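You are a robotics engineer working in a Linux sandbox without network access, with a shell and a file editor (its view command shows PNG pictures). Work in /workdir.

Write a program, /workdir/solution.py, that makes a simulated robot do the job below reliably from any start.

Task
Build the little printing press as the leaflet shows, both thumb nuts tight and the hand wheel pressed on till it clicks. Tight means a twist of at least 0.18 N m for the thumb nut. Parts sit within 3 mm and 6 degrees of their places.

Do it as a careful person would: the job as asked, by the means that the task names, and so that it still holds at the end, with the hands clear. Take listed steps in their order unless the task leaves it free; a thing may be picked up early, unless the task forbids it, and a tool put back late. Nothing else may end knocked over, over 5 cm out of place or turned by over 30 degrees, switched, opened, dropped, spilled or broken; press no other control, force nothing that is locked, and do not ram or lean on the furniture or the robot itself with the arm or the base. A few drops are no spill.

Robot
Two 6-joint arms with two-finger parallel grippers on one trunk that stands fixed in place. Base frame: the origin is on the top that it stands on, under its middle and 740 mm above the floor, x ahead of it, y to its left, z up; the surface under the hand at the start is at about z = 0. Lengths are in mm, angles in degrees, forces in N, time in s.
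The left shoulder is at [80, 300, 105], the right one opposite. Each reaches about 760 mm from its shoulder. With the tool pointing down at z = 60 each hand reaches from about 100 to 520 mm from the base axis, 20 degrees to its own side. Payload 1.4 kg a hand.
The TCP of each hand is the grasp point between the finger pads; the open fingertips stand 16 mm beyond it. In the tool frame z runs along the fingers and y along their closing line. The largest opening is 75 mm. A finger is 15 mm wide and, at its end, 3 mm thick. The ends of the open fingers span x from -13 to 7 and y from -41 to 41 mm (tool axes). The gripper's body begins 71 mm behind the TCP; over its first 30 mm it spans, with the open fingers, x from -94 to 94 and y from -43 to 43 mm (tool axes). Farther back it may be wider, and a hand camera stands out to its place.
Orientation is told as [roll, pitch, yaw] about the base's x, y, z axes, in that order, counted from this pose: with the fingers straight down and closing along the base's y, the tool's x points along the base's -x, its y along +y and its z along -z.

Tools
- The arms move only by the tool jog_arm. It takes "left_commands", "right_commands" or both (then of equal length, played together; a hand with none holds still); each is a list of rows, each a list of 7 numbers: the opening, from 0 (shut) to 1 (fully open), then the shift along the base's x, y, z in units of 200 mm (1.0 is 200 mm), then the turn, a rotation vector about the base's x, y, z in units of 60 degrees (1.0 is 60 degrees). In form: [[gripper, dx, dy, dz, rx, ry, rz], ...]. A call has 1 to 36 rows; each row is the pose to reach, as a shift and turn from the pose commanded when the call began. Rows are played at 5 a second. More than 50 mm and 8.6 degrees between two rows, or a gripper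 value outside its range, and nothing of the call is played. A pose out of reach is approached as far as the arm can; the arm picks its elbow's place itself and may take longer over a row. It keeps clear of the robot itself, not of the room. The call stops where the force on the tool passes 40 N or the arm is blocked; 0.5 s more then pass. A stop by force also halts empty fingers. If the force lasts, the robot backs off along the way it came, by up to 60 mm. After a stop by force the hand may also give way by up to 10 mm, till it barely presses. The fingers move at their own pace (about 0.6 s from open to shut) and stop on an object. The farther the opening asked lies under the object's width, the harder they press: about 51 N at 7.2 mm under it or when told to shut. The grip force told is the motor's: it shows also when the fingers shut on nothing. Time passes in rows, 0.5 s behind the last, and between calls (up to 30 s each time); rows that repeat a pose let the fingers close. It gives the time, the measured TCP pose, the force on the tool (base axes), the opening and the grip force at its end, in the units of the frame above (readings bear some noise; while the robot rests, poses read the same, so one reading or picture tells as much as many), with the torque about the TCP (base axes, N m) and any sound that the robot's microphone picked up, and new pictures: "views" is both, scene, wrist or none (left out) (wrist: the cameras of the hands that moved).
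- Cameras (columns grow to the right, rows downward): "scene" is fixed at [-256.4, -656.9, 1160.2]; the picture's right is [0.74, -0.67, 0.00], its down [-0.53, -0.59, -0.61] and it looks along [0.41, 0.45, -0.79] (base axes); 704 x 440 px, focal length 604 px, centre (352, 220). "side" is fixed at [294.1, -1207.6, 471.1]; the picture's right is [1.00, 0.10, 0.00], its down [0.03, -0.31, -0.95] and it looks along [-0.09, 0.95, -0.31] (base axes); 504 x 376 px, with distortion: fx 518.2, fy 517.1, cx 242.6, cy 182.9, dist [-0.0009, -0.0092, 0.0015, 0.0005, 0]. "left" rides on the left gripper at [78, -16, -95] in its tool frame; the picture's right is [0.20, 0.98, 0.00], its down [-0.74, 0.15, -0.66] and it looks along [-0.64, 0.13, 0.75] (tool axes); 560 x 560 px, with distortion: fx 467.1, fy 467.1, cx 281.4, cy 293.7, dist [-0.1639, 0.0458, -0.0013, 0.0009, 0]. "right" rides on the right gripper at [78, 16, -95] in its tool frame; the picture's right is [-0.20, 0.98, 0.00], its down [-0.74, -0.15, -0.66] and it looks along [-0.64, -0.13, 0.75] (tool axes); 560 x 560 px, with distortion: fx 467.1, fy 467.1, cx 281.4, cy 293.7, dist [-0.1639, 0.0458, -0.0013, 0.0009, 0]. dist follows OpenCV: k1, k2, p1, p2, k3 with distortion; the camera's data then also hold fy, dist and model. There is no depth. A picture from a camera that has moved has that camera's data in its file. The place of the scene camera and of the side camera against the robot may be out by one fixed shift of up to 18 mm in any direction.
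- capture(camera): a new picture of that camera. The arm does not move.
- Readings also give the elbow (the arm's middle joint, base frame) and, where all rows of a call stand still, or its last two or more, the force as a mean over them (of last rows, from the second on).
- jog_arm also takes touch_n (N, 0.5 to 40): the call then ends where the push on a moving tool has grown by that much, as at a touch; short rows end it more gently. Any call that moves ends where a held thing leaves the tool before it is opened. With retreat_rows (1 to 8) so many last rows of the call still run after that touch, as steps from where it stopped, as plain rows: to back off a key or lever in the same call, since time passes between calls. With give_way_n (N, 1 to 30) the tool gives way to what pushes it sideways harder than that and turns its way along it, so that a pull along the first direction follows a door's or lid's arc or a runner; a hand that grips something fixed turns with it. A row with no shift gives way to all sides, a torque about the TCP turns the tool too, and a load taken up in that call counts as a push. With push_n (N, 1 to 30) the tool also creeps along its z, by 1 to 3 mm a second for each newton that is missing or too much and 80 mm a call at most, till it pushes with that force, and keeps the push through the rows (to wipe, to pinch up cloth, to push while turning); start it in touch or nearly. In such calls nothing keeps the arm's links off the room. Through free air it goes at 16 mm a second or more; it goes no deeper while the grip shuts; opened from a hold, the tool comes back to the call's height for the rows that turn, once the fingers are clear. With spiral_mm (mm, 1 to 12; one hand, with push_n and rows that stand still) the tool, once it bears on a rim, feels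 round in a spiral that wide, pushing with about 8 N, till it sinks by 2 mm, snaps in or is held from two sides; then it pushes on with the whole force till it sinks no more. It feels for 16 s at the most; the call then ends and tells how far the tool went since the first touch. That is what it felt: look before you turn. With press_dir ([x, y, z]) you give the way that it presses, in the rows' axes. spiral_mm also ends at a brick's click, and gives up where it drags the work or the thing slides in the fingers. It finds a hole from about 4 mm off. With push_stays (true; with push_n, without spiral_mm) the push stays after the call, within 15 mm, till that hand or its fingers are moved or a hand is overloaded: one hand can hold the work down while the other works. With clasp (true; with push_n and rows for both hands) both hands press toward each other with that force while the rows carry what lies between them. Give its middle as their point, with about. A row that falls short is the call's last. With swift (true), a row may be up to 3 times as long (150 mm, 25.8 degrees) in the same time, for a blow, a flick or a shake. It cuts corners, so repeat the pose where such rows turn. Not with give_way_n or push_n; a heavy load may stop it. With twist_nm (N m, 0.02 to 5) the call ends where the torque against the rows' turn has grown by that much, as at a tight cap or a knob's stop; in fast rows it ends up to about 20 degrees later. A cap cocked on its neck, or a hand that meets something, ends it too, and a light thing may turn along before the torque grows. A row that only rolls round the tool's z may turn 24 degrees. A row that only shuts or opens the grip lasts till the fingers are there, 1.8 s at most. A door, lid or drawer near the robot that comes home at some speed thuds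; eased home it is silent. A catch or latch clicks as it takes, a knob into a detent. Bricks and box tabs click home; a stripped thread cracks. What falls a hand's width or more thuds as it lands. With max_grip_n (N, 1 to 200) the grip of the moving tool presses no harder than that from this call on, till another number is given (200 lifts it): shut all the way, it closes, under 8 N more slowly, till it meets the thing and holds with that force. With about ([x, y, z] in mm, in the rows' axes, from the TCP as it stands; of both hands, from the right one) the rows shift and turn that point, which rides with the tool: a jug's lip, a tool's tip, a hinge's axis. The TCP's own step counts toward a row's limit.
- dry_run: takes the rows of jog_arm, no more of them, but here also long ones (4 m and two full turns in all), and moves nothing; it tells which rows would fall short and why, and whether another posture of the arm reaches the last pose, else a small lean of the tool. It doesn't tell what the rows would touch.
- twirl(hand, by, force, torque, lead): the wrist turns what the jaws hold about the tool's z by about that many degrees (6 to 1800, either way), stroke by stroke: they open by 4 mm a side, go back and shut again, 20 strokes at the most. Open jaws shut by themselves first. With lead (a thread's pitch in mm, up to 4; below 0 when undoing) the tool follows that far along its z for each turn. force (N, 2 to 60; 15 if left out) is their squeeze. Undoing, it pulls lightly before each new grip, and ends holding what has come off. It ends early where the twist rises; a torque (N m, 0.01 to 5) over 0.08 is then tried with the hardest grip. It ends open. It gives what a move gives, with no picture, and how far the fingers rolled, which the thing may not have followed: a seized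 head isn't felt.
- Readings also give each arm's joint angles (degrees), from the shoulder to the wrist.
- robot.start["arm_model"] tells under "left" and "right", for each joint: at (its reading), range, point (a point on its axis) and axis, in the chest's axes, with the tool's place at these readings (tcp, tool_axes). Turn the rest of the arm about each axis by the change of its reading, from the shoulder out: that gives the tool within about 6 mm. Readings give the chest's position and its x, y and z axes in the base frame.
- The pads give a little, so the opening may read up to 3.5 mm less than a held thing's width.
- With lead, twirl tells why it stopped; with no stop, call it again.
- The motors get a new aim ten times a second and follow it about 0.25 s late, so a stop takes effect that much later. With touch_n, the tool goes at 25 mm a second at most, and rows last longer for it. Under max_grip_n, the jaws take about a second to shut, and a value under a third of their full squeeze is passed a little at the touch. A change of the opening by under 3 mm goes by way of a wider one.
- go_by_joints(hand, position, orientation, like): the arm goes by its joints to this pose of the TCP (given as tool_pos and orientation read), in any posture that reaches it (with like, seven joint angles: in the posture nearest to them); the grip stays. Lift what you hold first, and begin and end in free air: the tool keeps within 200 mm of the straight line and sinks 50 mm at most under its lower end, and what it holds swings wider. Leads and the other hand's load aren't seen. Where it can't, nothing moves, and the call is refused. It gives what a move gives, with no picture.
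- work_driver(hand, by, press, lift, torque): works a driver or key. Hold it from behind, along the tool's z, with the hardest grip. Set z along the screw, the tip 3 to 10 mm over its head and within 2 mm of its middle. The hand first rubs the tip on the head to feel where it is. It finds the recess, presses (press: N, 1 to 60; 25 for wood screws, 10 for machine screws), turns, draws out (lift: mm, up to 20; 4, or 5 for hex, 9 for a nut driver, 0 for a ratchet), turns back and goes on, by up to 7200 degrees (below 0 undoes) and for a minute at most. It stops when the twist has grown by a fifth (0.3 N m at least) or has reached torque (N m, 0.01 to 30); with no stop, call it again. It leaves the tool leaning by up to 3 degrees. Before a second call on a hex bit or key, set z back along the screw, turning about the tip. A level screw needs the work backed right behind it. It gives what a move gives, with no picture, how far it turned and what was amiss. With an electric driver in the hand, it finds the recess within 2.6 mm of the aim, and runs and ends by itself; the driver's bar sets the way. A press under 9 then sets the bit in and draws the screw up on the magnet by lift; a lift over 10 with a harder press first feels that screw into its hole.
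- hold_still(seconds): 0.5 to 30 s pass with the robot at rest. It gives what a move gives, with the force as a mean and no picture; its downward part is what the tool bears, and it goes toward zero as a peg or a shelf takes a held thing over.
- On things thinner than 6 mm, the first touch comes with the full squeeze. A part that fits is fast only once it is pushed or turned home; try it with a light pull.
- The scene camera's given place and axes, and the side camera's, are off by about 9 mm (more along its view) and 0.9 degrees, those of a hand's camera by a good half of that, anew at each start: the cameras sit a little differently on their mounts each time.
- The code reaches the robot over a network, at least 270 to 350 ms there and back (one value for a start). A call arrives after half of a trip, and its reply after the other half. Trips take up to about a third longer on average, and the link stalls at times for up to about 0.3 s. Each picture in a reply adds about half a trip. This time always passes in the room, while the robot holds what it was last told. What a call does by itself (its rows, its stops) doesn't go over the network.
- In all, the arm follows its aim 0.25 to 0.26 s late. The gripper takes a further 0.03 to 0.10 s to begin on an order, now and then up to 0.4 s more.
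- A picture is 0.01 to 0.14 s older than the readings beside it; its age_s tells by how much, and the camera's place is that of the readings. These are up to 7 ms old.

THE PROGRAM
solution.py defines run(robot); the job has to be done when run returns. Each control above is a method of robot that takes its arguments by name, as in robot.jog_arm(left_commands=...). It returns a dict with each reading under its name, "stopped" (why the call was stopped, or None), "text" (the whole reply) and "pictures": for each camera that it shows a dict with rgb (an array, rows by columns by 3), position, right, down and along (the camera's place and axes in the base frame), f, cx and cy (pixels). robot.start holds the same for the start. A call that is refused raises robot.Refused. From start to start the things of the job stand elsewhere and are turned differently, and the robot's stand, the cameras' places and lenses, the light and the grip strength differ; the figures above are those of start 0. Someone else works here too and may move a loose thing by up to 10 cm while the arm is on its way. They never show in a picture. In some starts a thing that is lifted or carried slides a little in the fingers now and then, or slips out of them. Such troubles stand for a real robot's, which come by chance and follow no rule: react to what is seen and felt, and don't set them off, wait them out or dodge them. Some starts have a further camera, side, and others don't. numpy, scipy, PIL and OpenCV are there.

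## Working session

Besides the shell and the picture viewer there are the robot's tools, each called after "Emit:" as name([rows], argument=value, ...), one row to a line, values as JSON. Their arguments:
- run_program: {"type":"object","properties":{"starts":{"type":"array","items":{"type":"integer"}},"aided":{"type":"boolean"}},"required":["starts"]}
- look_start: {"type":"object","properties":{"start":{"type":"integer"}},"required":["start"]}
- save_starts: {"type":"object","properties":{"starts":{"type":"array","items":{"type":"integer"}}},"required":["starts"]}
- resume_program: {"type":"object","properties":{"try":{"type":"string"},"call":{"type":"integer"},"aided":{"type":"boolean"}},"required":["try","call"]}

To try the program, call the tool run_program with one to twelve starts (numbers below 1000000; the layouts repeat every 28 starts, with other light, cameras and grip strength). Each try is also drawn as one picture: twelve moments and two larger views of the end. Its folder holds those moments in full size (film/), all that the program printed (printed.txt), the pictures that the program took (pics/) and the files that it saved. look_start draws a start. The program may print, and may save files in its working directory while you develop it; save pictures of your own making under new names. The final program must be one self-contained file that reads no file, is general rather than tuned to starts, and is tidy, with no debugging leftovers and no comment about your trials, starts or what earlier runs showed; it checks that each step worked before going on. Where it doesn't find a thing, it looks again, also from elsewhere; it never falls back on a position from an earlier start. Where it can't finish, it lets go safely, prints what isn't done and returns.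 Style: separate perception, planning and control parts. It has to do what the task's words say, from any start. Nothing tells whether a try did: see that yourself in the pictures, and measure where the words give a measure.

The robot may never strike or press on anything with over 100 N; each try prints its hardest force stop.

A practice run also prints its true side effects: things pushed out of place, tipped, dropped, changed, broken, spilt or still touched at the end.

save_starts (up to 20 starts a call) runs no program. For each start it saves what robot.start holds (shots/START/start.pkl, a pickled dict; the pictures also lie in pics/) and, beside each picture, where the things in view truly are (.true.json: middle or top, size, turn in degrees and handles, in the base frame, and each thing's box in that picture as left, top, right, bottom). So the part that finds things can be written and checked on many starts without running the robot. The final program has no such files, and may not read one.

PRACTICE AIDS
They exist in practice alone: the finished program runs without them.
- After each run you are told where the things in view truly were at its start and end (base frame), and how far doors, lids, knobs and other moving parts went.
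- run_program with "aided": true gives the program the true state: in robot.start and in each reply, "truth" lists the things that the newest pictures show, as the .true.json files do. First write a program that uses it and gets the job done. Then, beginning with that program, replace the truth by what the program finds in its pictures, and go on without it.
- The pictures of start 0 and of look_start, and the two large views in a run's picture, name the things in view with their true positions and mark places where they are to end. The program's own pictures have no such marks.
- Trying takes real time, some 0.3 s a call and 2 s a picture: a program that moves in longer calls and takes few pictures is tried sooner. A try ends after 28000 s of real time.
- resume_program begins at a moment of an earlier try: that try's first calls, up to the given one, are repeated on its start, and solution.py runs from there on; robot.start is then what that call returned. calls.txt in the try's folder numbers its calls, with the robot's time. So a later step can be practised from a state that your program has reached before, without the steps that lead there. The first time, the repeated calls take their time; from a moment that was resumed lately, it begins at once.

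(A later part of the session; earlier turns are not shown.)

```bash
cd /workdir; cat src/p70_arm.py
```

```text
# =============================================================================
# CONTROL: one arm
# =============================================================================

ROW_UNITS = np.r_[[200.0] * 3, [np.pi / 3] * 3]
ROWS_PER_CALL = 36
MOST_BIAS = np.radians(3.5)


class Setback(Exception):
    """A step went wrong in a way that a new attempt may mend."""


@dataclass
class Load:
    """A held thing, the grasp that it was taken with, its pose in the tool frame, and that pose since it last slid."""
    thing: Thing
    grasp: Grasp
    pose: np.ndarray
    anchor: np.ndarray


def timed(hand, path, speed):
    """One posture per row along a path, with a soft start and end; speed 1 is near the rows' limit."""
    steps = resample(hand, path, 8.0)[0]
    tools = [forward(hand, q) for q in steps]
    effort = np.cumsum([0] + [max(d / 40, a / 6.8, 1e-6) for d, a in map(gap, tools, tools[1:])]) / speed
    count = int(effort[-1]) + 1
    pace = np.convolve(np.ones(count), [0.5, 1, 1, 0.5, 0.15])
    return np.array([np.interp(np.cumsum(pace) / pace.sum() * effort[-1], effort, joint) for joint in steps.T]).T


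class Arm:
    """Moves one arm in world coordinates and takes its pictures.

    The joints are soft, so the arm tells apart where it is (q), where it is meant to be (rest)
    and what the motors were told (sent), which is rest with a bias against friction and load.
    """

    def __init__(self, robot, hand):
        self.robot, self.hand, self.other, self.load = robot, hand, None, None
        self.calibration = Calibration(hand, camera_mount(robot.start, hand))
        self.q = self.rest = self.sent = backward(hand, read_pose(robot.start, hand))
        self.bias, self.play, self.grip = np.zeros(6), np.zeros(6), 1.0
        self.parking = np.radians([20 * SIDES[hand], -35, 105, 70, 0, 0])
        self.lens, self.heard = Picture(robot.start["pictures"][hand]), []
        self.lens.block(finger_pieces(read_pose(robot.start, hand), MAX_OPENING), 8)
        self.read(robot.start)

    @property
    def tool(self):
        return self.calibration.tool(self.q, self.play)

    @property
    def aim(self):
        return self.calibration.tool(self.rest)

    @property
    def foot(self):
        return self.calibration.base @ pose(arm_base(self.hand))

    @property
    def parked(self):
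        return np.abs(self.q - self.parking).max() < 0.1

    @property
    def holding(self):
        return self.load is not None and self.opening > 2

    @property
    def clicked(self):
        return any("snap" in sound or "click" in sound for sound in self.heard)

    @property
    def carried(self):
        return self.load and (self.load.thing.kind.shape, self.load.pose)

    def read(self, reply):
        q = backward(self.hand, read_pose(reply, self.hand))
        self.q, self.play = q, np.clip(self.play + (q - self.q) / JOINT_PLAY, -1, 1)
        self.opening, self.force = reply[self.hand + "_opening"], np.array(reply[self.hand + "_contact_force"])

    def jog(self, rows, **options):
        reply = self.robot.jog_arm(**{self.hand + "_commands": rows}, **options)
        self.read(reply)
        self.other.read(reply)
        self.heard += [reply["heard"]] if "heard" in reply else []
        return reply

    def follow(self, postures, grips=None, **options):
        """Plays one row for each posture; False if a twist that was asked for ended it."""
        postures, grips = list(postures), list(grips or [self.grip] * len(postures))
        while postures:
            origin, rows = forward(self.hand, self.sent), []
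            while postures and len(rows) < ROWS_PER_CALL and (not rows or np.linalg.norm(rows[-1][4:]) < 2.6):
                self.rest, self.grip = postures.pop(0), grips.pop(0)
                self.sent = within_limits(self.rest + self.bias, 0.2)
                rows.append([self.grip, *(difference(origin, forward(self.hand, self.sent)) / ROW_UNITS).tolist()])
            try:
                reply = self.jog(rows, **options)
            except self.robot.Refused as refusal:
                self.sent = backward(self.hand, origin)
                self.rest = self.sent - self.bias
                raise Setback(f"the {self.hand} arm's move was refused: {refusal}")
            trouble = reply["stopped"] or next((key for key in reply if "out of reach" in key), None)
            if trouble:
                self.rest = self.sent = self.q      # after a stop the robot commands the pose that it measures
                if "twist_nm" in options and "torque" in trouble:
                    return False
                self.bias = np.zeros(6)
                raise Setback(f"the {self.hand} arm stopped: {trouble}")
        return True

    def travel(self, path, speed=1.0):
        if not self.load:
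            self.rest, self.bias = self.sent, np.zeros(6)
        self.follow(timed(self.hand, [self.rest, *path[1:]], speed))

    def postures_along(self, tools):
        """Postures on straight lines from the present aim through these tool poses."""
        path, before = [self.rest], self.aim
        for tool in tools:
            distance, angle = gap(before, tool)
            count = int((distance + 2 * angle) / 10) + 1
            path += [self.calibration.joints(between(before, tool, k / count)) for k in range(1, count + 1)]
            before = tool
        if np.isnan(path).any():
            raise Setback(f"the {self.hand} arm is too short for a move")
        return [self.rest] + [within_limits(q, 0.3) for q in path[1:]]

    def line(self, *tools, speed=0.25, **options):
        return self.follow(timed(self.hand, self.postures_along(tools), speed), **options)

    def draw(self, way):
        """Moves straight on from where the tool is, as far as the arm reaches; the tool leans if it has to."""
        postures = [within_reach(self, pose(way * share) @ self.tool) for share in (0.25, 0.5, 0.75, 1)]
        self.line(self.tool, *[self.calibration.tool(q) for q in postures if not np.isnan(q).any()])

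    def compliance(self, point, direction):
        """How far a point of the tool gives way to each newton along a direction."""
        give = self.push(point, direction)
        return 1000 * float(give @ (STIFFNESS * give))

    def settle(self, tolerance=0.8, point=(0, 0, 10), run_up=None, tries=4):
        """Corrects the pose in free air until the readings show a point of the tool within the tolerance.

        With a run-up, each correction comes in from that side, so that friction holds the joints as it will further on.
        """
        for k in range(tries):
            distance = np.linalg.norm(apply(self.tool, point) - apply(self.aim, point))
            if distance < tolerance and gap(self.tool, self.aim)[1] < max(0.6, tolerance):
                return
            gain = 0.9 if distance > 2.5 else 0.6
            self.bias = np.clip(self.bias + gain * (self.rest - self.q), -MOST_BIAS, MOST_BIAS)
            if run_up is None:
                self.follow([self.rest])
            else:
                self.line(pose(run_up) @ self.aim, self.aim)

    def push(self, point, force):
        """The change of the joints' aims that makes a point of the tool press with a force."""
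        return thrust(self.calibration.links(self.rest), apply(self.aim, point), force)

    def press(self, tool, point, force, speed=0.1):
        """Moves straight to a pose and presses on from there with a force at a point of the tool."""
        straight = self.postures_along([tool])
        self.follow(timed(self.hand, straight + [straight[-1] + self.push(point, force)], speed))

    def set_opening(self, opening):
        self.grip = float(np.clip(opening / MAX_OPENING, 0, 1))
        self.jog([[self.grip, 0, 0, 0, 0, 0, 0]] * 3)

    def capture(self):
        """A picture placed by the readings alone, with the hand's own fingers and load blocked out."""
        picture = Picture(self.robot.capture(camera=self.hand)["pictures"][self.hand])
        picture.pose = self.tool @ self.calibration.mount
        picture.held = finger_pieces(np.eye(4), self.opening) + ([self.carried] if self.load else [])
        picture.block([(shape, self.tool @ t) for shape, t in picture.held], 8)
        picture.q, picture.play, picture.other_q = self.q, self.play, self.other.q
        picture.sighting = self.calibration.sight(picture, self.q, self.play)
        self.place(picture)
        return picture

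    def look(self):
        """A picture placed by the readings and the grid."""
        picture = self.capture()
        if picture.sighting is not None:
            self.calibration.learn(picture.sighting)
        self.place(picture)
        return picture

    def place(self, picture):
        picture.pose = self.calibration.best_pose(picture.q, picture.play, picture.sighting)
        picture.tool = picture.pose @ inverse(self.calibration.mount)
        own = arm_pieces(self, picture.q)
        body = own[:2] + own[-1:] + arm_pieces(self.other, picture.other_q) + [(MAST, self.calibration.base)]
        picture.robot = ([(shape, picture.tool @ t, 1.0) for shape, t in picture.held]
                         + [(shape, t, 0.0) for shape, t in body if picture.meets(shape, t)])
        picture.occluders, picture.grey = picture.robot, self.lens.grey
```

```bash
cd /workdir; cat src/p85_hands.py
```

```text
# =============================================================================
# CONTROL: taking, leaving and fitting parts
# =============================================================================

IN_HAND = (1.5, 0.4, 1.0, 0.7, 3.0, 0.7)        # how far a held part may be from where it is thought to be
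SLID_IN_HAND = (6.0, 0.6, 5.0, 1.5, 12.0, 1.5)
TAP_FORCE = 2.2         # N
SEATING_FORCE = 2.5     # N
RUN_UP = 6.0
MOST_PRESS = 14.0       # N
TRIAL_PULL = 26.0       # how far the soft arm draws at a part to find out whether it is fast
NUT_TURNS = 6.0
SEATED = 0.18           # N m: the twist that shows a nut to have reached the bridge
TIGHT = 0.35            # N m: the twist that it is drawn to, well above the 0.18 asked for
TIGHT_LAG = 3.2         # degrees by which the soft wrist falls behind under that twist


def note(*words):
    pass


class Search:
    """Where to try next for an opening that was missed; each miss makes the places around it less likely."""

    def __init__(self, way_out, centre=0.0, doubt=1.2, window=0.6):
        steps = np.arange(-3.6, 3.61, 0.18)
        offsets = np.array(list(itertools.product(steps, steps))) @ swing(Z, way_out)[:, :2].T
        self.places, self.window = centre + offsets, window
        self.chance = (1 + (offsets ** 2).sum(1) / doubt ** 2) ** -1.5

    def hits(self, aims):
        return np.exp(-(np.linalg.norm(self.places - aims[..., None, :], axis=-1) / self.window) ** 3)

    def next(self):
        return self.places[np.argmax(self.hits(self.places) @ self.chance)]

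    def missed(self, aim):
        self.chance *= 1 - 0.85 * self.hits(aim)


class Hands(Workplace):
    """Single handlings of parts. Each is checked; a failed one ends in free air and raises Setback."""

    def __init__(self, robot):
        super().__init__(robot)
        self.failures = []

    @contextmanager
    def trying(self, handling):
        """Notes the tool's pose in a handling that ends in a setback, so that others are preferred from then on."""
        try:
            yield
        except Setback:
            self.failures.append(handling.tool)
            raise

    def as_read(self, arm, picture, t):
        """A pose seen in a picture that was just taken, as the arm's readings have it."""
        return arm.tool @ inverse(picture.tool) @ t

    def sight_frame(self, arm, picture):
        fit = frame_fit(self.scene, [picture])
        note("frame", fit.score, fit.support, difference(self.scene.frame.pose, fit.pose) / RADIANS)
        if fit.support > 60 and fit.score < 0.3:
            raise Setback("the frame is no longer where it was")
        return self.as_read(arm, picture, fit.pose)

    def see_load(self, arm, picture):
        """Measures how the held part sits in the fingers; one that cannot be made out counts as held askew."""
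        load = arm.load
        kind, expected = load.thing.kind, picture.tool @ load.anchor
        if not arm.holding:
            raise Setback(f"the {kind.name} has slipped out of the fingers")
        if load.grasp.skew:
            return
        fit = fit_unless_moved(kind.shape, expected, [picture], *(belief(b, picture.tool) for b in (IN_HAND, SLID_IN_HAND)))
        note("in hand", fit.score, fit.support, difference(load.pose, inverse(picture.tool) @ fit.pose) / RADIANS, arm.opening)
        if abs(arm.opening - load.grasp.width + 1) > 4.5 or (fit.support > 30 and fit.score < 0.3):
            load.grasp = replace(load.grasp, skew=True)
        else:
            load.pose = inverse(picture.tool) @ kind.nearest(fit.pose, expected)
            distance, angle = gap(load.pose @ pose(kind.middle), load.anchor @ pose(kind.middle))
            load.anchor = load.pose if distance > 2.5 or angle > 4 else load.anchor

    def close_on(self, arm, tool, grasp):
        for back, tolerance in ((18, 1.5), (0, 1.0)):
            arm.line(tool @ shift(z=-back))
            arm.settle(tolerance)
            if gap(arm.tool, arm.aim)[0] > 4:
                raise Setback("the fingers have met something on their way")
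        arm.set_opening(0)
        note("closed", arm.opening, grasp.width, difference(tool, arm.tool) / RADIANS)
        if abs(arm.opening - grasp.width + 1) > (15 if grasp.skew else 4.5):
            raise Setback("the fingers did not close on the part")

    def grip(self, thing, handling, opening):
        """Comes to a part, looks at it once more and closes the fingers on it."""
        arm, kind, grasp = handling.arm, thing.kind, handling.grasp
        arm.set_opening(opening)
        self.go(arm, within_reach(arm, handling.tool @ shift(z=-BACK_OFF)))
        picture = self.look(arm)
        fit = fit_shape(kind.shape, thing.pose, [picture], belief((1.2, 1.2, 0.4, 0.7, 0.7, 2)))
        note("pregrasp", fit.score, fit.support, difference(thing.pose, fit.pose) / RADIANS)
        if fit.support > 30 and fit.score < 0.35:
            raise Setback(f"the {kind.name} is no longer where it was")
        correction = self.as_read(arm, picture, kind.nearest(fit.pose, thing.pose)) @ inverse(thing.pose)
        try:
            self.close_on(arm, correction @ handling.tool, grasp)
        except Setback:
            self.let_go(arm, opening)
            raise
        arm.load, thing.lying = Load(thing, grasp, inverse(grasp.tool), inverse(grasp.tool)), False

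    def take(self, thing, handling, opening):
        """Grips a part and draws it clear of the ground, or out of the frame."""
        arm, kind = handling.arm, thing.kind
        self.grip(thing, handling, opening)
        if thing.seat is None:
            arm.draw(45 * Z)
        elif not self.pull_out(arm, kind.entry + HOVER):
            self.let_go(arm, opening)
            raise Setback(f"the {kind.name} is stuck")
        thing.seat = None
        arm.settle(4)
        self.see_load(arm, self.look(arm))

    def slide_home(self, arm):
        """Slides a gripped flat part that lies a little off its seat to where it belongs, without lifting it."""
        kind, home, slack = arm.load.thing.kind, self.scene.home(arm.load.thing), arm.bias
        for _ in range(4):
            picture = self.look(arm)
            self.see_load(arm, picture)
            now = arm.tool @ arm.load.pose
            goal = kind.nearest(self.sight_frame(arm, picture) @ home, now)
            (start, end), angle = (apply(t, kind.middle)[:2] for t in (now, goal)), heading(goal @ inverse(now))
            note("slide", end - start, angle)
            if np.linalg.norm(end - start) < 0.7 and abs(angle) < 1.5:
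                break
            arm.line(shift(*end) @ turn(Z, angle) @ shift(*-start) @ arm.tool, speed=0.1)
            arm.settle(0.5, apply(arm.load.pose, kind.middle))
        arm.bias = slack

    def push_home(self, arm):
        """Presses down a gripped part that has stopped short of its seat."""
        thing = arm.load.thing
        down = shift(z=-self.scene.misfit(thing)[0][2]) @ arm.tool
        arm.press(down, apply(arm.load.pose, thing.kind.middle), -2 * SEATING_FORCE * Z)

    def pull_out(self, arm, distance):
        """Draws the held part out of the frame the way it went in; False if it is fast."""
        out, start = self.scene.frame.pose[:3, :3] @ arm.load.thing.kind.way_out, arm.tool
        arm.draw(TRIAL_PULL * out)
        note("pull", (arm.aim - arm.tool)[:3, 3] @ out)
        if (arm.aim - arm.tool)[:3, 3] @ out > TRIAL_PULL / 2:
            arm.line(start)
            return False
        arm.draw(max(distance - TRIAL_PULL, 0) * out + APPROACH * Z)
        return True

    def let_go(self, arm, opening, way=None):
        """Opens the fingers and draws them back, along the tool unless a way is given."""
        if arm.load:
            arm.load.thing.pose, arm.load.thing.lying = arm.tool @ arm.load.pose, True
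        arm.load = None
        arm.line(arm.tool)
        arm.set_opening(opening)
        arm.rest, arm.bias = arm.sent, np.zeros(6)
        arm.draw(-BACK_OFF * arm.tool[:3, 2] if way is None else way)

    def leave(self, handling):
        """Sets the held part down at a free place."""
        arm, load = handling.arm, handling.arm.load
        self.go(arm, within_reach(arm, shift(z=BACK_OFF) @ handling.tool))
        self.see_load(arm, self.look(arm))
        tool = handling.part @ inverse(load.pose)
        tool = shift(z=max(0.0, self.scene.ground(tool[:3, 3]) + 0.5 - lowest_point(tool, arm.opening))) @ tool
        arm.line(shift(z=5) @ tool)
        arm.settle(1.5)
        arm.line(shift(z=-2) @ tool, speed=0.1)
        self.let_go(arm, min(load.grasp.width + 14, MAX_OPENING))

    def note_losses(self):
        """Finds out whether the hands still hold their parts; a lost one is to be sought under the hand."""
        for arm in self.arms:
            if arm.load:
                arm.set_opening(0)
                if not arm.holding:
                    thing = arm.load.thing
                    thing.pose, thing.seat = shift(*arm.tool[:2, 3], BOARD_TOP) @ thing.kind.standing(Z), None
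                    arm.load = None

    def tighten(self, nut):
        """Runs a nut down its stud and draws it tight."""
        seat = self.scene.frame.pose @ nut.seat
        strokes = plan_strokes([Room(arm, self.scene, [nut], arm.other.parking) for arm in self.arms], seat)
        if strokes is None:
            raise Setback("neither arm can turn the thumb nut")
        arm = strokes.arm
        note("strokes", arm.hand, strokes.angle, angle_between(strokes.tool[:3, 2], -Z))
        arm.set_opening(TURNING_OPENING)
        self.go(arm, within_reach(arm, shift(z=35) @ seat @ strokes.tool))
        axis = self.sight_frame(arm, self.look(arm)) @ nut.seat
        turning = Turning(arm, axis, shift(z=1) @ axis @ strokes.tool, strokes.angle)
        try:
            arm.line(turning.tool)
            arm.settle()
            arm.set_opening(0)
            turning.tighten(self.scene.misfit(nut)[0][2])
        finally:
            self.let_go(arm, TURNING_OPENING, 30 * Z)


class Fitting:
    """Brings a held part to its seat, steering by the frame as the hand's own camera sees it."""

    def __init__(self, hands, handling):
        self.hands, self.arm, self.load, self.table = hands, handling.arm, handling.arm.load, handling.table
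        self.kind, self.frame = self.load.thing.kind, hands.scene.frame.pose
        self.seat = inverse(self.frame) @ handling.part

    @property
    def pivot(self):
        return apply(self.load.pose, self.kind.nose)

    @property
    def out(self):
        return self.frame[:3, :3] @ self.kind.way_out

    @property
    def grasp_at_seat(self):
        return self.seat @ inverse(self.load.pose), self.load.grasp.width

    def tool_at(self, height, aside=0.0):
        tool = self.frame @ pose(height * self.kind.way_out + aside) @ self.seat @ inverse(self.load.pose)
        return eased(self.arm, tool, self.pivot, np.arange(0, MOST_LEAN + 2, 0.5))

    def position(self):
        """The part's distance from its seat, and its offset across the way there."""
        part = inverse(self.frame) @ self.arm.tool @ self.load.pose
        offset = apply(part, self.kind.nose) - apply(self.seat, self.kind.nose)
        height = float(offset @ self.kind.way_out)
        return height, offset - height * self.kind.way_out

    def hover(self, height, aside=0.0, tolerance=1.0):
        self.arm.line(self.tool_at(height, aside))
        self.arm.settle(tolerance, self.pivot)

    def sight(self):
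        picture = self.hands.look(self.arm)
        self.hands.see_load(self.arm, picture)
        if self.load.grasp.skew or np.isinf(self.table.cost(*self.grasp_at_seat, held=True)):
            raise Setback(f"the {self.kind.name} has slid too far in the fingers")
        self.frame = self.hands.sight_frame(self.arm, picture)

    def tap(self, aside, level):
        """Presses the part lightly against the opening; returns its position then."""
        arm, kind = self.arm, self.kind
        ready = self.tool_at(level + (5 if kind is WHEEL else 3), aside)
        arm.line(pose(RUN_UP * self.out) @ ready, ready)
        arm.settle(0.8, self.pivot, RUN_UP * self.out)
        softness = arm.compliance(self.pivot, self.out)
        arm.press(self.tool_at(level - 3, aside), self.pivot, -(TAP_FORCE + (kind.sink - 3) / softness) * self.out)
        note("tap", aside, round(softness, 1), round(self.position()[0] - level, 1), self.position()[1])
        return self.position()

    def enter(self, tries=20):
        """Taps around the expected place until the part sinks into its close fit."""
        search, level, drift = Search(self.kind.way_out), self.kind.close_fit, np.zeros(3)
        if self.kind is NUT:
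            (low, place), (level, _) = sorted((self.tap(3 * s * X, level) for s in BOTH), key=lambda tap: tap[0])
            search = Search(Z, place) if low < level - self.kind.sink else search
        for count in range(1, tries + 1):
            aim = search.next()
            height, offset = self.tap(aim - drift, level)
            if height < level - self.kind.sink:
                return offset
            search.missed(offset)
            drift = np.clip(drift + 0.3 * (offset - aim), -2.5, 2.5)
            if count % 4 == 0:
                self.hover(self.kind.close_fit + HOVER)
                self.sight()
        raise Setback(f"the {self.kind.name} does not go in")

    def lower(self, aside):
        """Goes down to the seat, or as near as the hand can; an unguided part is set right on the way."""
        height = min(self.table.release(*self.grasp_at_seat)[0], self.kind.drop + SPARE_DROP)
        if self.kind.guided:
            force = SEATING_FORCE * (height == 0)
            self.arm.press(self.tool_at(height or -1.5, aside), self.pivot, -force * self.out, 0.15)
            return
        self.hover(height + HOVER)
        self.sight()
        aside = np.zeros(3)
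        for _ in range(3):
            self.hover(height or 3, aside, 0.6)
            if height == 0:
                self.arm.line(self.tool_at(-2, aside), speed=0.1)
            note("set", aside, *self.position())
            if np.linalg.norm(self.position()[1]) < 0.8:
                break
            aside -= 0.6 * self.position()[1]

    def start_thread(self, aside):
        axis = pose(apply(self.arm.tool, self.pivot))
        Turning(self.arm, axis, self.arm.tool, FIRST_STROKE).turn(FIRST_STROKE, 3, SEATED, 5)

    def press_on(self, aside):
        """Presses harder and harder until the part clicks."""
        arm, force = self.arm, 0.0
        arm.line(self.tool_at(0, aside), speed=0.1)
        home, push = arm.rest, arm.push(self.pivot, -self.out)
        while not arm.clicked and force < MOST_PRESS:
            arm.follow([home + push * f for f in force + np.arange(0.5, 2.1, 0.5)])
            force += 2
            note("press", force, *self.position(), arm.heard)
        arm.follow([home + push * f for f in np.arange(force, -0.1, -1.0)])
        if not arm.clicked:
            raise Setback(f"the {self.kind.name} does not click")

    def back_out(self):
        """Takes the part back into free air; False if it is fast."""
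        short = self.kind.entry + HOVER - self.position()[0]
        if short > HOVER + 1:
            return self.hands.pull_out(self.arm, short)
        self.arm.draw(max(short, 0) * self.out + APPROACH * Z)
        return True

    def release(self):
        height, thing = self.position()[0], self.load.thing
        note("release", *self.position())
        way = None if self.kind is WHEEL else (self.kind.entry + 20 - height) * self.out
        self.hands.let_go(self.arm, self.table.widest(*self.grasp_at_seat), way)
        thing.pose, thing.seat = self.hands.scene.frame.pose @ self.seat, self.table.seat

    def carry_out(self):
        """Fits the part and lets it go. After a setback it is drawn out again, unless it is fast or gone."""
        arm, kind = self.arm, self.kind
        self.hands.go(arm, within_reach(arm, shift(z=APPROACH) @ self.tool_at(kind.entry + HOVER)))
        self.sight()
        arm.heard.clear()
        try:
            for height in sorted({kind.entry, kind.close_fit or kind.entry}, reverse=True):
                self.hover(height + HOVER)
                self.sight()
            aside = self.enter() if kind.close_fit else np.zeros(3)
            {NUT: self.start_thread, WHEEL: self.press_on}.get(kind, self.lower)(aside)
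        except Setback:
            arm.set_opening(0)
            if arm.holding and not arm.clicked and self.back_out():
                raise
        self.release()


class Turning:
    """Turns a nut on its stud with strokes about the stud's axis, along which the tool need not lie."""

    def __init__(self, arm, axis, tool, stroke):
        self.arm, self.axis, self.tool, self.stroke = arm, axis, tool, stroke
        self.turned, self.lower = 0.0, 0.0

    @property
    def angle(self):
        return wrap(-heading(self.arm.tool @ inverse(self.tool)) - self.stroke / 2) + self.stroke / 2

    def postures(self, end, degrees_per_row, press=0.0):
        start = self.angle
        pace = np.convolve(np.ones(int(abs(end - start) / degrees_per_row) + 1), [1, 1])
        angles = start + (end - start) * np.cumsum(pace) / pace.sum()
        tools = [shift(z=-press - self.lower) @ clockwise(self.axis, a) @ self.tool for a in angles]
        return [within_limits(self.arm.calibration.joints(t), 0.3) for t in tools]

    def turn(self, most, degrees_per_row, torque, press=0.0):
        """Turns on within the stroke; False if the torque was reached."""
        start, end = self.angle, min(self.angle + most, self.stroke)
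        free = self.arm.follow(self.postures(end, degrees_per_row, press), twist_nm=torque) and self.angle > end - TIGHT_LAG
        self.turned += self.angle - start
        note("turn", self.turned, torque, free, (apply(self.arm.tool @ inverse(self.tool), self.axis[:3, 3]) - self.axis[:3, 3]).round(1))
        return free

    def grip_anew(self):
        """Opens, goes back to where a stroke begins and shuts; learns how far friction leaves the hand too high."""
        here, back = self.postures(self.angle, 1)[-1:], self.postures(0, 7.8)
        wide = TURNING_OPENING / MAX_OPENING
        self.arm.follow(here * 2 + back + back[-1:] * 4, [0.0] + [wide] * (len(back) + 3) + [0.0] * 2)
        self.lower = float(np.clip(self.lower + 0.6 * (self.arm.tool[2, 3] - self.tool[2, 3]), -5, 7))

    def tighten(self, height):
        """Runs the nut down from a height, then turns slowly until it resists in two grips, one after the other."""
        creep, stops, left = 0.0, 0, 360 * height
        while stops < 2:
            if self.angle > self.stroke - 8:
                self.grip_anew()
            if abs(self.arm.opening - NUT.grips[0].width + 1) > 3.5:
                raise Setback("the thumb nut is not between the fingers")
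            if self.turned > left + 720:
                raise Setback("the thumb nut does not get tight")
            before = self.turned
            if creep <= 0:
                near = self.turned + self.stroke > left - 360
                creep, stops = (0.0 if self.turn(360, 5.0 if near else 7.5, SEATED, 2.0) else 60.0), 0
            elif self.turn(20, 1.2, TIGHT):
                creep -= max(self.turned - before, 1.0)
            else:
                creep, stops = 40.0, stops + 1
                if stops < 2:
                    self.grip_anew()


def describe(h):
    return None
```

```bash
cd /workdir; cat src/p80_eyes.py src/p90_builder.py
```

```text
# =============================================================================
# CONTROL: going about and looking
# =============================================================================

TALLEST_PART = 150.0
WORK_AREA = np.array([[20.0, -440.0], [590.0, 690.0]])
LOW_SPACE = (block((-200, 900), 1200, (0, TALLEST_PART)), np.eye(4))
UNSEEN = [(block((500, 900), 1200, (0, 900)), np.eye(4)), (block(900, (560, 900), (0, 900)), np.eye(4))]


class Workplace:
    """The two arms in their scene: planned moves, pictures, and what these tell of the parts."""

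    def __init__(self, robot):
        self.robot, self.scene, self.area = robot, Scene(), WORK_AREA
        self.arms = left, right = [Arm(robot, hand) for hand in SIDES]
        left.other, right.other = right, left

    def go(self, arm, goal, alone=True):
        """Moves an arm to a posture along a clear path, once the other arm is out of the way."""
        if alone:
            self.park(arm.other)
        path = plan_path(Room(arm, self.scene), arm.rest, goal, arm.opening, arm.carried)
        if path is None:
            raise Setback(f"the {arm.hand} arm has no clear way")
        arm.travel(path, 0.6 if arm.load else 1.0)

    def park(self, arm):
        if not arm.parked:
            self.go(arm, arm.parking, alone=False)

    def open_hand(self, arm):
        if arm.grip < 1 and not arm.load and Room(arm, self.scene).clearance(arm.q, MAX_OPENING) > 5:
            arm.set_opening(MAX_OPENING)

    def look(self, arm):
        picture = arm.look()
        self.scene.cast_on([picture])
        return picture

    def cover(self, arm, points, pictures, take, need=2.0, detail=36):
        """Adds pictures until each point is shown well enough, as far as the arm can show it."""
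        need = need - sum((shown(p, points) for p in pictures), np.zeros(len(points)))
        survey = Survey(Room(arm, self.scene, other_q=arm.other.parking), points)
        while (q := survey.next(np.maximum(need, 0), len(points) / detail)) is not None:
            with suppress(Setback):
                self.go(arm, q)
                self.open_hand(arm)
                pictures.append(take(arm))
                need -= shown(pictures[-1], points)

    def calibrate(self):
        """Calibrates both arms and returns pictures of all that they reach, taken from above any part."""
        self.scene.fixtures, self.scene.bounds = [(MAST, np.eye(4))], [LOW_SPACE] + UNSEEN
        for arm in self.arms:
            arm.line(shift(z=TALLEST_PART - 8 - arm.aim[2, 3]) @ arm.aim, speed=0.5)
            arm.travel([arm.rest, raised(arm.hand, arm.rest, TALLEST_PART + 55), arm.parking])
        points, pictures = ground_points(*self.area, 20).reshape(-1, 3), {arm: [] for arm in self.arms}
        for arm, taken in pictures.items():
            for need in (2, 4, 6):
                if len(arm.calibration.sightings) < 6:
                    self.cover(arm, points[SIDES[arm.hand] * (points[:, 1] - 100) > -80], taken, Arm.capture, need)
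                    arm.calibration.learn_afresh([p.sighting for p in taken if p.sighting is not None])
            if len(arm.calibration.sightings) < 3:
                raise Setback(f"the {arm.hand} camera does not show the grid of the work board")
        tie_together(*[arm.calibration for arm in self.arms], self.robot.start)
        for arm, taken in pictures.items():
            for picture in taken:
                arm.place(picture)
        return pictures

    def map_out(self, taken):
        """Finds the board, the leaflet and the walls in each arm's pictures; returns all the pictures."""
        scene, base, pictures = self.scene, self.arms[0].calibration.base, sum(taken.values(), [])
        scene.board, foot = find_board_and_leaflet(pictures)
        scene.fixtures, scene.feet = [(MAST, base), (LEAFLET, pose(foot))], [(ARM_FOOT, arm.foot) for arm in self.arms]
        scene.cast_on(pictures)
        for arm in self.arms:
            arm.lens.grey[:] = board_grey(taken[arm], scene.board)
        wall = find_side_wall(pictures, base, scene.board)
        scene.bounds = [LOW_SPACE, (block((-10, 400), 1200, (0, 900)), shift(scene.board[1, 0])),
                        (block(900, (-15, 400), (0, 900)), base @ shift(y=wall))]
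        self.area = np.array([[WORK_AREA[0, 0], scene.board[0, 1] - 130], [WORK_AREA[1, 0], wall - 20]])
        return pictures

    def take_stock(self):
        """Finds all that the work needs, then frees the space down to the table for the arms."""
        scene, pictures = self.scene, self.map_out(self.calibrate())
        find_parts(STOCK, scene, pictures, self.area)
        if scene.missing():
            self.search(scene.missing(), self.area, pictures, need=3, detail=150)
        if FRAME in scene.missing():
            raise Setback("the frame is not to be seen")
        scene.cast_on(pictures)
        scene.rests = [(t.kind, t.pose) for t in scene.loose() if t.kind.chocks or not t.kind.small]
        scene.wood = find_strips(pictures, scene.board)
        right = min([scene.board[0, 1] - 95] + [t.middle[1] - 120 for t in scene.things])
        scene.bounds = scene.bounds[1:] + [(block((130, 900), (-600, 0), (0, 130)), shift(y=right))]
        scene.things += [Thing(kind, scene.frame.pose, lying=False) for kind in scene.missing()]
        self.orient_frame(pictures)

    def search(self, kinds, area, pictures, need=2.0, detail=36):
        """Looks over an area, adding to the pictures, and returns those of the parts that lie in it."""
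        area = np.clip(area, *self.area)
        points = ground_points(*area, 20).reshape(-1, 3)
        points = points[[Obstacles(self.scene.fixtures).from_points(p[None], 1) > 0 for p in points]]
        for arm in self.arms_near(points.mean(0)):
            self.cover(arm, points, pictures, self.look, need, detail)
        return find_parts(kinds, self.scene, pictures, area) if pictures else []

    def seek(self, kind, near):
        """The pose of a part that has gone astray, looked for ever farther from a point."""
        pictures = []
        for radius, need, detail in ((130, 2, 12), (130, 4, 36), (300, 2.5, 36), (1500, 3, 150)):
            for thing in self.search([kind], near[:2] + [[-radius], [radius]], pictures, need, detail):
                there = kind is FRAME or self.look_over(thing)
                self.scene.things.remove(thing)
                if there:
                    return thing.pose
        raise Setback(f"the {kind.name} is not to be found")

    def arms_near(self, point):
        return sorted(self.arms, key=lambda a: (a.holding, np.linalg.norm(point - arm_base(a.hand)) + 130 * a.parked))

    def view(self, point, distance, earlier=(), direction=Z, see=None, arm=None):
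        """A picture of a point, from another side than the earlier pictures, or None."""
        shun = [p.pose[:3, 3] - point for p in earlier]
        for arm in [arm, arm.other] if arm else self.arms_near(point):
            room = Room(arm, self.scene, other_q=arm.other.parking)
            views = plan_views(room, point, distance * np.array([1, 0.85, 0.7, 1.25, 1.6]), direction, shun, see=see)
            for q, _ in itertools.islice(views, 4):
                with suppress(Setback):
                    self.go(arm, q)
                    self.open_hand(arm)
                    return self.look(arm)
        return None

    def examine(self, thing, fitter, arm=None):
        """Fits a thing to two close pictures, or to more while it stays in doubt; None if there is no view of it."""
        kind, pictures, fit = thing.kind, [], None
        top = thing.middle + (apply(thing.pose, kind.shape.corners)[:, 2].max() + 3 - thing.middle[2]) * Z
        for enough in (None, 0.55, WELL_SEEN, 0.0):
            views = (self.view(thing.middle, 120 + 1.3 * kind.radius, pictures, see=see, arm=arm) for see in (top[None], None))
            pictures += itertools.islice(filter(None, views), 1)
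            self.scene.cast_on(pictures, [thing])
            if enough is not None and sum(len(outline(kind.shape, thing.pose, p).points) for p in pictures) > 40:
                fit = fitter(thing, self.scene, pictures)
                note("examine", kind.name, len(pictures), fit.score, fit.support, difference(thing.pose, fit.pose) / RADIANS)
                if not (0.25 < fit.score < enough or fit.in_doubt):
                    break
        return fit

    def look_over(self, thing, arm=None, fitter=settle_pose):
        """Brings the pose of a thing up to date; False if it is seen not to be there."""
        fit = self.examine(thing, fitter, arm)
        if fit and fit.score > WELL_SEEN:
            self.scene.place(thing, fit.pose)
        return fit is None or fit.score > WELL_SEEN

    def locate(self, thing, arm=None):
        """Finds out where a thing lies now."""
        if thing.lying and self.look_over(thing, arm):
            return
        astray = [thing] + self.scene.built() * (thing.kind is FRAME)
        for part in astray:
            part.lying = False
        self.scene.place(thing, self.seek(thing.kind, thing.middle))
        for part in astray:
            part.lying = True

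    def orient_frame(self, pictures):
        """Tells the frame's front from its back by the name plate."""
        frame, views = self.scene.frame, []
        self.locate(frame)
        for side in [turn(Z, 180 * k) for k in range(6)]:
            evidence = name_plate_evidence(frame.pose, pictures + views)
            note("name plate", evidence)
            if abs(evidence) > 1.5:
                break
            plate, outward = apply(frame.pose @ side, NAME_PLATE), -(frame.pose @ side)[:3, 1]
            views += filter(None, [self.view(plate.mean(0), 190, views, outward + Z, plate + 2 * outward)])
        if evidence < 0:
            frame.pose = frame.pose @ turn(Z, 180)
# =============================================================================
# CONTROL: the steps of the leaflet
# =============================================================================

ATTEMPTS = 8
TOLERANCE = 3.0         # mm


class Builder(Hands):

    def free_seats(self, thing):
        filled = [(t.kind, t.seat) for t in self.scene.built() if t is not thing]
        return [SeatTable(thing.kind, seat, filled) for seat in thing.kind.seats
                if not any(kind is thing.kind and np.array_equal(seat, taken) for kind, taken in filled)]

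    def convey(self, thing, tables):
        """Takes a part, changing hands or grasps as needed, until it is held fit for a seat; with none, puts it aside."""
        next_arm, moved = None, [thing]
        for _ in range(12):
            if thing.seat is None and not any(arm.load for arm in self.arms):
                self.locate(thing, next_arm)
            transfer = Transfer(self.arms, self.scene, thing, tables, self.failures)
            chain = transfer.plan()
            note("plan", chain and [describe(h) for h in chain])
            if chain is None:
                neighbours = [t for t in self.scene.neighbours(thing) if t not in moved]
                if transfer.holder or not (tables and neighbours):
                    break
                moved += neighbours[:1]
                self.convey(neighbours[0], [])
            elif not transfer.holder:
                with self.trying(chain[0]):
                    self.take(thing, chain[0], transfer.approach(chain[0])[0])
            elif chain[0].table:
                return chain[0]
            else:
                with self.trying(chain[0]):
                    self.leave(chain[0])
                if len(chain) == 1:
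                    return None
                next_arm = chain[1].arm
        raise Setback(f"the hands find no way to move the {thing.kind.name}")

    def empty_hands(self, but=None):
        self.note_losses()
        for arm in self.arms:
            if arm.load and arm.load.thing is not but:
                self.convey(arm.load.thing, [])

    def clear_around_press(self):
        """Puts aside the parts that the growing press would shut in."""
        for thing in self.scene.neighbours(self.scene.frame):
            later = copy(self.scene)
            later.fixtures = self.scene.fixtures + finished_press(self.scene)
            if thing.kind is not BED and not Transfer(self.arms, later, thing, []).taking():
                with suppress(Setback):
                    self.convey(thing, [])

    def sits(self, thing):
        """Looks whether a part is in its seat. One that is not to be seen there is sought elsewhere."""
        kind, fit = thing.kind, self.examine(thing, seated_pose)
        if fit is None:
            return True     # no camera can show it, so what was felt in fitting it has to do
        if fit.score < WELL_SEEN:
            self.scene.place(thing, self.seek(kind, thing.middle))
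            thing.seat = None
            return False
        self.scene.place(thing, fit.pose)
        offset, angle = self.scene.misfit(thing)
        note("sits", offset, angle)
        return bool((np.r_[np.abs(offset[:2]), offset[2], angle] < kind.leeway).all())

    def lies_true(self, thing, distance):
        offset, angle = self.scene.misfit(thing)
        return np.linalg.norm(offset[:2]) < distance and angle < 1.8 * distance

    def nudge(self, thing, move):
        """Grips a part where it is, makes a move with that arm and lets go; False if no hand can grip it."""
        transfer = Transfer(self.arms, self.scene, thing, [], self.failures)
        handling = transfer.taking()
        note("nudge", handling and describe(handling))
        if handling is None:
            return False
        opening = transfer.approach(handling)[0]
        with suppress(Setback), self.trying(handling):
            self.grip(thing, handling, opening)
            try:
                move(handling.arm)
            finally:
                self.let_go(handling.arm, opening)
        return True

    def centre(self, thing):
        """Slides a part that lies loose in the press until it is seen well within the tolerance."""
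        for _ in range(4):
            if self.lies_true(thing, TOLERANCE / 2) or not self.nudge(thing, self.slide_home):
                return
            self.look_over(thing, fitter=seated_pose)

    def stands_proud(self, thing):
        """Whether a part that slides down the frame has got into its guides but not to their end."""
        if thing.seat is None or not thing.kind.guided or thing.kind in (NUT, WHEEL):
            return False
        offset, angle = self.scene.misfit(thing)
        return angle < 20 and thing.kind.leeway[2] < offset[2] < thing.kind.close_fit - thing.kind.sink

    def review(self):
        """Sees to the parts that lie loose in the press, as later steps may have moved them."""
        for thing in sorted((t for t in self.scene.built() if t.kind.slides), key=lambda t: t.seat[2, 3]):
            self.look_over(thing, fitter=seated_pose)
            note("review", thing.kind.name, *self.scene.misfit(thing))
            self.centre(thing)

    def put_in(self, thing):
        handling = self.convey(thing, self.free_seats(thing))
        with self.trying(handling):
            Fitting(self, handling).carry_out()
            if not (self.sits(thing) or self.stands_proud(thing) and self.nudge(thing, self.push_home) and self.sits(thing)):
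                raise Setback(f"the {thing.kind.name} is not in its place")

    def attempt(self, thing):
        if thing.seat is None or not self.sits(thing):
            self.put_in(thing)
        if thing.kind.slides:
            self.centre(thing)
        if thing.kind is NUT:
            self.tighten(thing)
            if not self.sits(thing) or self.scene.misfit(thing)[0][2] > TOLERANCE - 0.5:
                raise Setback("the thumb nut is not down on the bridge")
        if thing.kind is WHEEL and not any(arm.clicked for arm in self.arms):
            raise Setback("the hand wheel has not clicked")

    def build_in(self, thing):
        """One part's step of the leaflet, tried anew after each setback."""
        for count in range(ATTEMPTS):
            try:
                self.empty_hands(but=thing)
                if count:
                    self.locate(self.scene.frame)
                return self.attempt(thing)
            except Setback as setback:
                print(f"Setback with the {thing.kind.name}: {setback}.")
        raise Setback(f"the {thing.kind.name} could not be built in")

    def build(self):
        """Goes through the leaflet's steps in their order, and ends with the hands empty and clear."""
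        undone = STOCK[1:]
        try:
            self.take_stock()
            for kind in dict.fromkeys(undone):
                if kind is BED:
                    self.clear_around_press()
                if kind is BRIDGE:
                    self.review()
                for thing in [t for t in self.scene.things if t.kind is kind]:
                    self.build_in(thing)
                    undone.remove(kind)
            self.review()
            undone = [t.kind for t in self.scene.built() if t.kind.slides and not self.lies_true(t, TOLERANCE)]
            if undone:
                raise Setback("not all parts lie in their places")
            print("The press is built.")
        except Setback as setback:
            print(f"Stopped, as {setback}. Not done: {', '.join(kind.name for kind in undone)}.")
        with suppress(Setback):
            self.empty_hands()
        for arm in self.arms:
            with suppress(Setback):
                self.park(arm)


def run(robot):
    Builder(robot).build()
```

```bash
cd /workdir; cat src/p40_fitting.py; sed -n 150,300p src/p55_finding.py
```

```text
# =============================================================================
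# PERCEPTION: fitting solid models to the edges in pictures
# =============================================================================

@dataclass
class Outline:
    """The points of a model's edges that a picture should show."""
    points: np.ndarray
    pixels: np.ndarray
    normal: np.ndarray
    slopes: np.ndarray
    contour: np.ndarray


def outline(shape, t, picture, creases=True):
    """The visible edge points of a shape at pose t, and how its shift and turn move them across the edge."""
    eye = apply(inverse(t), picture.pose[:3, 3])
    view = unit(eye - shape.points)
    f1, f2, along = ((view * v).sum(1) for v in (shape.n1, shape.n2, shape.tangent))
    facing = (f1 * f2 < 0) | (shape.crease & creases & (np.minimum(f1, f2) > 0))
    chosen = np.flatnonzero(facing & (np.abs(along) < 0.97))
    points, tangent, n1, n2 = shape.points[chosen], shape.tangent[chosen], shape.n1[chosen], shape.n2[chosen]
    view, contour = view[chosen], (f1 * f2 < 0)[chosen]
    across = unit(np.cross(tangent, view))
    across *= np.where((across * (n1 + n2)).sum(1) < 0, -1.0, 1.0)[:, None]
    rounded = np.where(contour[:, None], across, unit(n1 + n2)) - (n1 + n2) / (1 + (n1 * n2).sum(1))[:, None]
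    world = apply(t, points + shape.bevel[chosen, None] * rounded)
    across, tangent = across @ t[:3, :3].T, tangent @ t[:3, :3].T
    pixels, ahead, aside = picture.project(np.stack([world, world + 0.1 * tangent, world + 0.1 * across]))
    normal = unit((ahead - pixels) @ [[0, 1], [-1, 0]])
    scale = ((aside - pixels) * normal).sum(1) * 10
    normal, scale = normal * np.sign(scale)[:, None], np.abs(scale)
    keep = np.flatnonzero(picture.frames(pixels, 4))
    keep = keep[~shape.hides(eye, points[keep], -0.15)]
    keep = keep[~picture.hides(world[keep], but=(shape, t))]
    slopes = np.c_[across, np.cross(world - t[:3, 3], across)] * scale[:, None]
    return Outline(world[keep], pixels[keep], normal[keep], slopes[keep], contour[keep])


def edge_peaks(picture, line, reach):
    """The three clearest edges across each outline point: their offsets (pixels) and strengths (0 to 1)."""
    step = 0.5 if reach < 5 else 1.0
    offsets = np.arange(-reach - 1.5 * step, reach + 2 * step, step)
    across = line.pixels[:, None] + offsets[:, None] * line.normal[:, None]
    along = (line.normal @ [[0, 1], [-1, 0]])[:, None]
    profile = sum(sample(picture.smooth, across + d * along) for d in (-1.5, 0, 1.5)) / 3
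    change = np.diff(profile, axis=1) / step
    grey = change.mean(2, keepdims=True)
    level = profile.mean((1, 2))[:, None] + 20
    strength = np.sqrt(grey[..., 0] ** 2 + 3 * ((change - grey) ** 2).sum(2)) / level
    before, here, after = strength[:, :-2], strength[:, 1:-1], strength[:, 2:]
    place = (offsets[1:-2] + step / 2) + step * (after - before) / np.maximum(2 * (2 * here - before - after), 1e-9)
    clear = np.where((here > before) & (here >= after), np.maximum(here - 0.008, 0), 0)
    best = np.argsort(-clear, axis=1)[:, :3]
    clear = np.take_along_axis(clear, best, 1)
    worth = clear / (clear + 0.015) * np.sqrt(clear / (clear[:, :1] + 1e-9))
    return np.where(clear > 0, np.take_along_axis(place, best, 1), 0.0), worth


@dataclass
class Fit:
    """A fitted pose, the share of its outline that the pictures bear out, and how many outline points they show."""
    pose: np.ndarray
    score: float = 0.0
    support: int = 0
    in_doubt: bool = False


def belief(spread, frame=np.eye(4)):
    """The information of standard deviations (mm, degrees) along and about the axes of a frame."""
    axes = np.kron(np.eye(2), frame[:3, :3])
    return axes @ np.diag((np.asarray(spread, float) * RADIANS) ** -2.0) @ axes.T


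def fit_shape(shape, guess, pictures, prior, reaches=(10, 6, 3, 2), expected=None):
    """Fits a shape's pose to the pictures; the prior is about the expected pose, else about the guess."""
    expected = guess if expected is None else expected
    t, result = guess, Fit(guess)
    for reach in reaches:
        lines = [(p, outline(shape, t, p)) for p in pictures]
        lines = [(p, line) for p, line in lines if len(line.points) > 3]
        if not lines:
            return Fit(t)
        offsets, worth = (np.vstack(a) for a in zip(*[edge_peaks(p, line, reach) for p, line in lines]))
        slopes = np.vstack([line.slopes for _, line in lines])
        trust = np.concatenate([np.where(line.contour, 1.0, 0.4) for _, line in lines])
        density = min(1.0, 150 * len(lines) / len(slopes))
        step, pull = np.zeros(6), prior @ difference(t, expected)
        for width in reach * np.array([0.8, 0.6, 0.45, 0.35, 0.3]):
            miss = offsets - (slopes @ step)[:, None]
            chance = worth * np.exp(-0.5 * (miss / width) ** 2)
            chance *= (trust / (chance.sum(1) + 0.25))[:, None] * density / (0.3 + width) ** 2
            information = (slopes.T * chance.sum(1)) @ slopes + prior
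            step = np.linalg.solve(information, slopes.T @ (chance * offsets).sum(1) + pull)
        t = displaced(t, step)
        borne = (worth * np.exp(-0.5 * ((offsets - (slopes @ step)[:, None]) / 0.9) ** 2)).max(1)
        result = Fit(t, float(borne @ trust / trust.sum()), len(slopes))
    return result


def fit_around(shape, expected, pictures, prior, enough=0.62):
    """Fits from the expected pose and, unless that is borne out well, from starts spread around it."""
    best = fit_shape(shape, expected, pictures, prior)
    if best.score < enough:
        units = RADIANS * np.repeat([1, 2.5], 3)
        values, axes = np.linalg.eigh(np.linalg.inv(prior) / np.outer(units, units))
        for k, times in itertools.product((-1, -2, -3), (1.3, -1.3)):
            step = times * np.sqrt(values[k]) * axes[:, k] * units
            fit = fit_shape(shape, displaced(expected, step), pictures, prior, (14, 8, 4, 2), expected)
            best = fit if fit.score > best.score + 0.02 else best
    return best


def fit_unless_moved(shape, expected, pictures, narrow, wide, enough=0.62):
    """Fits with a narrow prior, and with a wide one if that fails and the wide one does clearly better."""
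    fit = fit_around(shape, expected, pictures, narrow, enough)
    moved = fit_around(shape, expected, pictures, wide) if fit.score < 0.5 else fit
    return moved if moved.score > fit.score + 0.08 else fit
    if len(line.points) < 8:
        return 0.0, 0.0
    picks = slice(0, None, len(line.points) // 60 + 1)
    reach = max(1, round(tolerance * picture.focal[0] / np.linalg.norm(picture.pose[:3, 3] - line.points.mean(0))))
    directions = np.round(np.arctan2(*line.normal[picks].T[::-1]) / np.pi * ORIENTATIONS).astype(int) % ORIENTATIONS
    pixels = picture.project(line.points[picks] + shifts[:, None])
    u, v = np.moveaxis(np.clip(pixels.round().astype(int), 0, [picture.width - 1, picture.height - 1]), -1, 0)
    return oriented_edges(picture, reach)[v, u, directions].mean(1) / 120, np.sqrt(len(line.points))


def refit(kind, t, pictures):
    """The fit of a part from a rough pose."""
    return fit_shape(kind.shape, t, pictures, belief((7, 7, 5, 8, 8, 10)), (6, 4, 3, 2) if kind.small else (16, 10, 6, 3, 2))


def rivals(kind, fit, pictures):
    """The fits, best first, in the other poses in which a part looks much the same."""
    fits = [refit(kind, fit.pose @ t, pictures) for t in kind.lookalikes]
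    fits = [f for f in fits if max(gap(kind.nearest(f.pose, fit.pose), fit.pose)) > 8]
    return sorted(fits, key=lambda f: -f.score)


def spot(kind, scene, centre, pictures, effort, without=()):
    """The pose of a part near a point that the pictures bear out best."""
    step, radius = (2.0, 12) if kind.small else (4.0, 28)
    centre = np.r_[centre[:2], scene.ground(centre)]
    views = best_views(pictures, centre + np.c_[circle(0.6 * kind.radius, sides=6), np.full(6, 12)], 5)
    across = np.arange(-radius, radius + 0.1, step)
    shifts, guesses = np.array(list(itertools.product(across, across, [0] if kind.small else [0, 8]))), []
    for t in resting_poses(kind, scene, centre, effort):
        scores = [outline_scores(kind.shape, t, shifts, p, 0.7 * step) for p in views[:3]]
        total = sum(score * weight for score, weight in scores) / (sum(weight for _, weight in scores) + 2)
        if np.ndim(total):
            guesses.append((total.max(), pose(shifts[np.argmax(total)]) @ t))
    others, best = Obstacles(scene.obstacles(without) + scene.feet, scene), Fit(pose(centre))
    for _, t in sorted(guesses, key=lambda guess: -guess[0])[:3 + 3 * effort]:
        fit = refit(kind, t, views)
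        if fit.score > best.score and others.from_points(apply(fit.pose, kind.shape.skin), 1) > -4:
            best = fit
    if best.score > FOUND:
        best = max([best] + rivals(kind, best, views), key=lambda fit: fit.score)
    best.score *= ramp(paint_match(kind, best.pose, views), 0.2, 0.5)
    return best


def settle_pose(thing, scene, pictures):
    """The best fit of a lying thing to close pictures, whichever way it may be turned."""
    kind = thing.kind
    fit = fit_around(kind.shape, thing.pose, pictures, belief((6, 6, 2.5, 5, 5, 10)))
    if kind is not FRAME:
        fit.score *= ramp(paint_match(kind, fit.pose, pictures), 0.2, 0.5)
    for effort, enough in ((1, 1.0 if kind.small or kind.lookalikes else SURELY_FOUND), (2, SURELY_FOUND)):
        if fit.score < enough:
            rival = spot(kind, scene, thing.middle, pictures, effort, [thing])
            fit = rival if rival.score > fit.score + 0.01 else fit
    for rival in rivals(kind, fit, pictures)[:1] if fit.score > WELL_SEEN else []:
        lead = abs(fit.score - rival.score)
        fit = replace(max(fit, rival, key=lambda f: f.score), in_doubt=lead < (0.07 if kind.small else 0.03))
    return fit


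def frame_fit(scene, pictures):
    still, pushed = belief((1, 1, 0.5, 0.15, 0.15, 0.5)), belief((5, 5, 0.5, 0.15, 0.15, 3))
    return fit_unless_moved(FRAME.shape, scene.frame.pose, pictures, still, pushed, 0.5)


def seated_pose(thing, scene, pictures):
    """The best fit of a thing in its seat or on the way there. The pictures are placed by the frame first."""
    fit = frame_fit(scene, pictures)
    if fit.score > FOUND:
        scene.place(scene.frame, fit.pose)
    kind, frame = thing.kind, scene.frame.pose
    for picture in pictures:
        picture.pose = frame @ inverse(frame_fit(scene, [picture]).pose) @ picture.pose

    def fit_at(height, spread):
        expected = frame @ pose(height * kind.way_out) @ thing.seat
        fit = fit_around(kind.shape, expected, pictures, belief(spread), 0.6 * (height == 0))
        return replace(fit, score=fit.score * ramp(paint_match(kind, fit.pose, pictures), 0.1, 0.3))

    resting, loose = fit_at(0, (3, 3, 0.2, 0.3, 0.3, 3)), []
    for height in np.arange(0, kind.entry + 3, 5):
        if height < kind.leeway[2] or max(fit.score for fit in loose + [resting]) < SURELY_FOUND:
            loose.append(fit_at(height, [3] * 6))
    best = max(loose, key=lambda fit: fit.score)
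    best = best if best.score > resting.score + 0.04 else resting
    return next((f for f in rivals(kind, best, pictures) if f.score > best.score + 0.04 > WELL_SEEN), best)


def name_plate_evidence(frame, pictures):
    """Above 0 if the pictures show the name plate where this pose of the frame has it, below 0 if not."""
    evidence = 0.0
    for picture, (sign, t) in itertools.product(pictures, ((1, frame), (-1, frame @ turn(Z, 180)))):
        points, toward_eye = apply(t, NAME_PLATE), picture.pose[:3, 3] - apply(t, NAME_PLATE[0])
        pixels = picture.project(points)
        free = picture.sees(pixels) & ~picture.hides(points, 2.0, (FRAME.shape, frame))
        if free.sum() > 8 and -toward_eye @ t[:3, 1] / (toward_eye @ toward_eye) * picture.focal[0] > 0.45:
            yellow, teal = (sample(paint_shares(picture, paint), pixels[free]).mean() for paint in ("yellow", "teal"))
            evidence += sign * (yellow - teal)
    return evidence


def likely_places(kind, pictures, area, count):
    """The places in an area where the pictures show most of a part's paint, or of edges if it is pale."""
    step, pale = 4.0, kind.colour in ("steel", "white")
    points = ground_points(area[0] - kind.marks, area[1] + kind.marks, step, BOARD_TOP + 10)
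    cue = agreed(pictures, lambda p: clutter(p) if pale else paint_shares(p, kind.colour), points, 0.35)
    cue = cv2.GaussianBlur(np.nan_to_num(cue), (0, 0), 0.45 * (kind.radius - kind.marks) / step)
    if kind.marks:
        ends = [ndimage.shift(cue, end, order=0) for end in circle(kind.marks / step, sides=72)]
        cue = np.minimum(ends[:36], ends[36:]).max(0)
    places = []
    while len(places) < count and cue.max() > 0.04:
        places.append(points[np.unravel_index(np.argmax(cue), cue.shape)])
        cue[np.linalg.norm(points - places[-1], axis=-1) < (22 if kind.small else 45)] = 0
    return places


def choose(candidates, wanted, least):
    """The best of some scored things that are wanted and lie apart."""
    chosen, wanted = [], list(wanted)
    for score, thing in sorted(candidates, key=lambda candidate: -candidate[0]):
        apart = all(np.linalg.norm(thing.middle - other.middle) > 18 for other in chosen)
        if score > least and thing.kind in wanted and apart:
            wanted.remove(thing.kind)
            chosen.append(thing)
    return chosen


def find_parts(wanted, scene, pictures, area):
    """Adds to the scene those of the wanted parts that the pictures show in an area, and returns them."""
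    found = []
    for kinds in SEARCH_ORDER:
        missing, candidates = [kind for kind in wanted if kind in kinds], []
        scene.cast_on(pictures)
        places = likely_places(kinds[0], pictures, area, 6 + 2 * len(missing)) if missing else []
        for effort, place in itertools.product(range(3), places):
            sure = choose(candidates, missing, SURELY_FOUND)
            if len(sure) < len(missing) and all(np.linalg.norm(t.middle - place) > t.kind.radius for t in sure):
                fits = [(kind, spot(kind, scene, place, pictures, effort)) for kind in kinds]
                candidates += [(fit.score, Thing(kind, fit.pose)) for kind, fit in fits]
                note("spot", place, effort, [(kind.name, round(fit.score, 2)) for kind, fit in fits])
        things = choose(candidates, missing, FOUND)
        scene.things += things
        found += things
    return found
```

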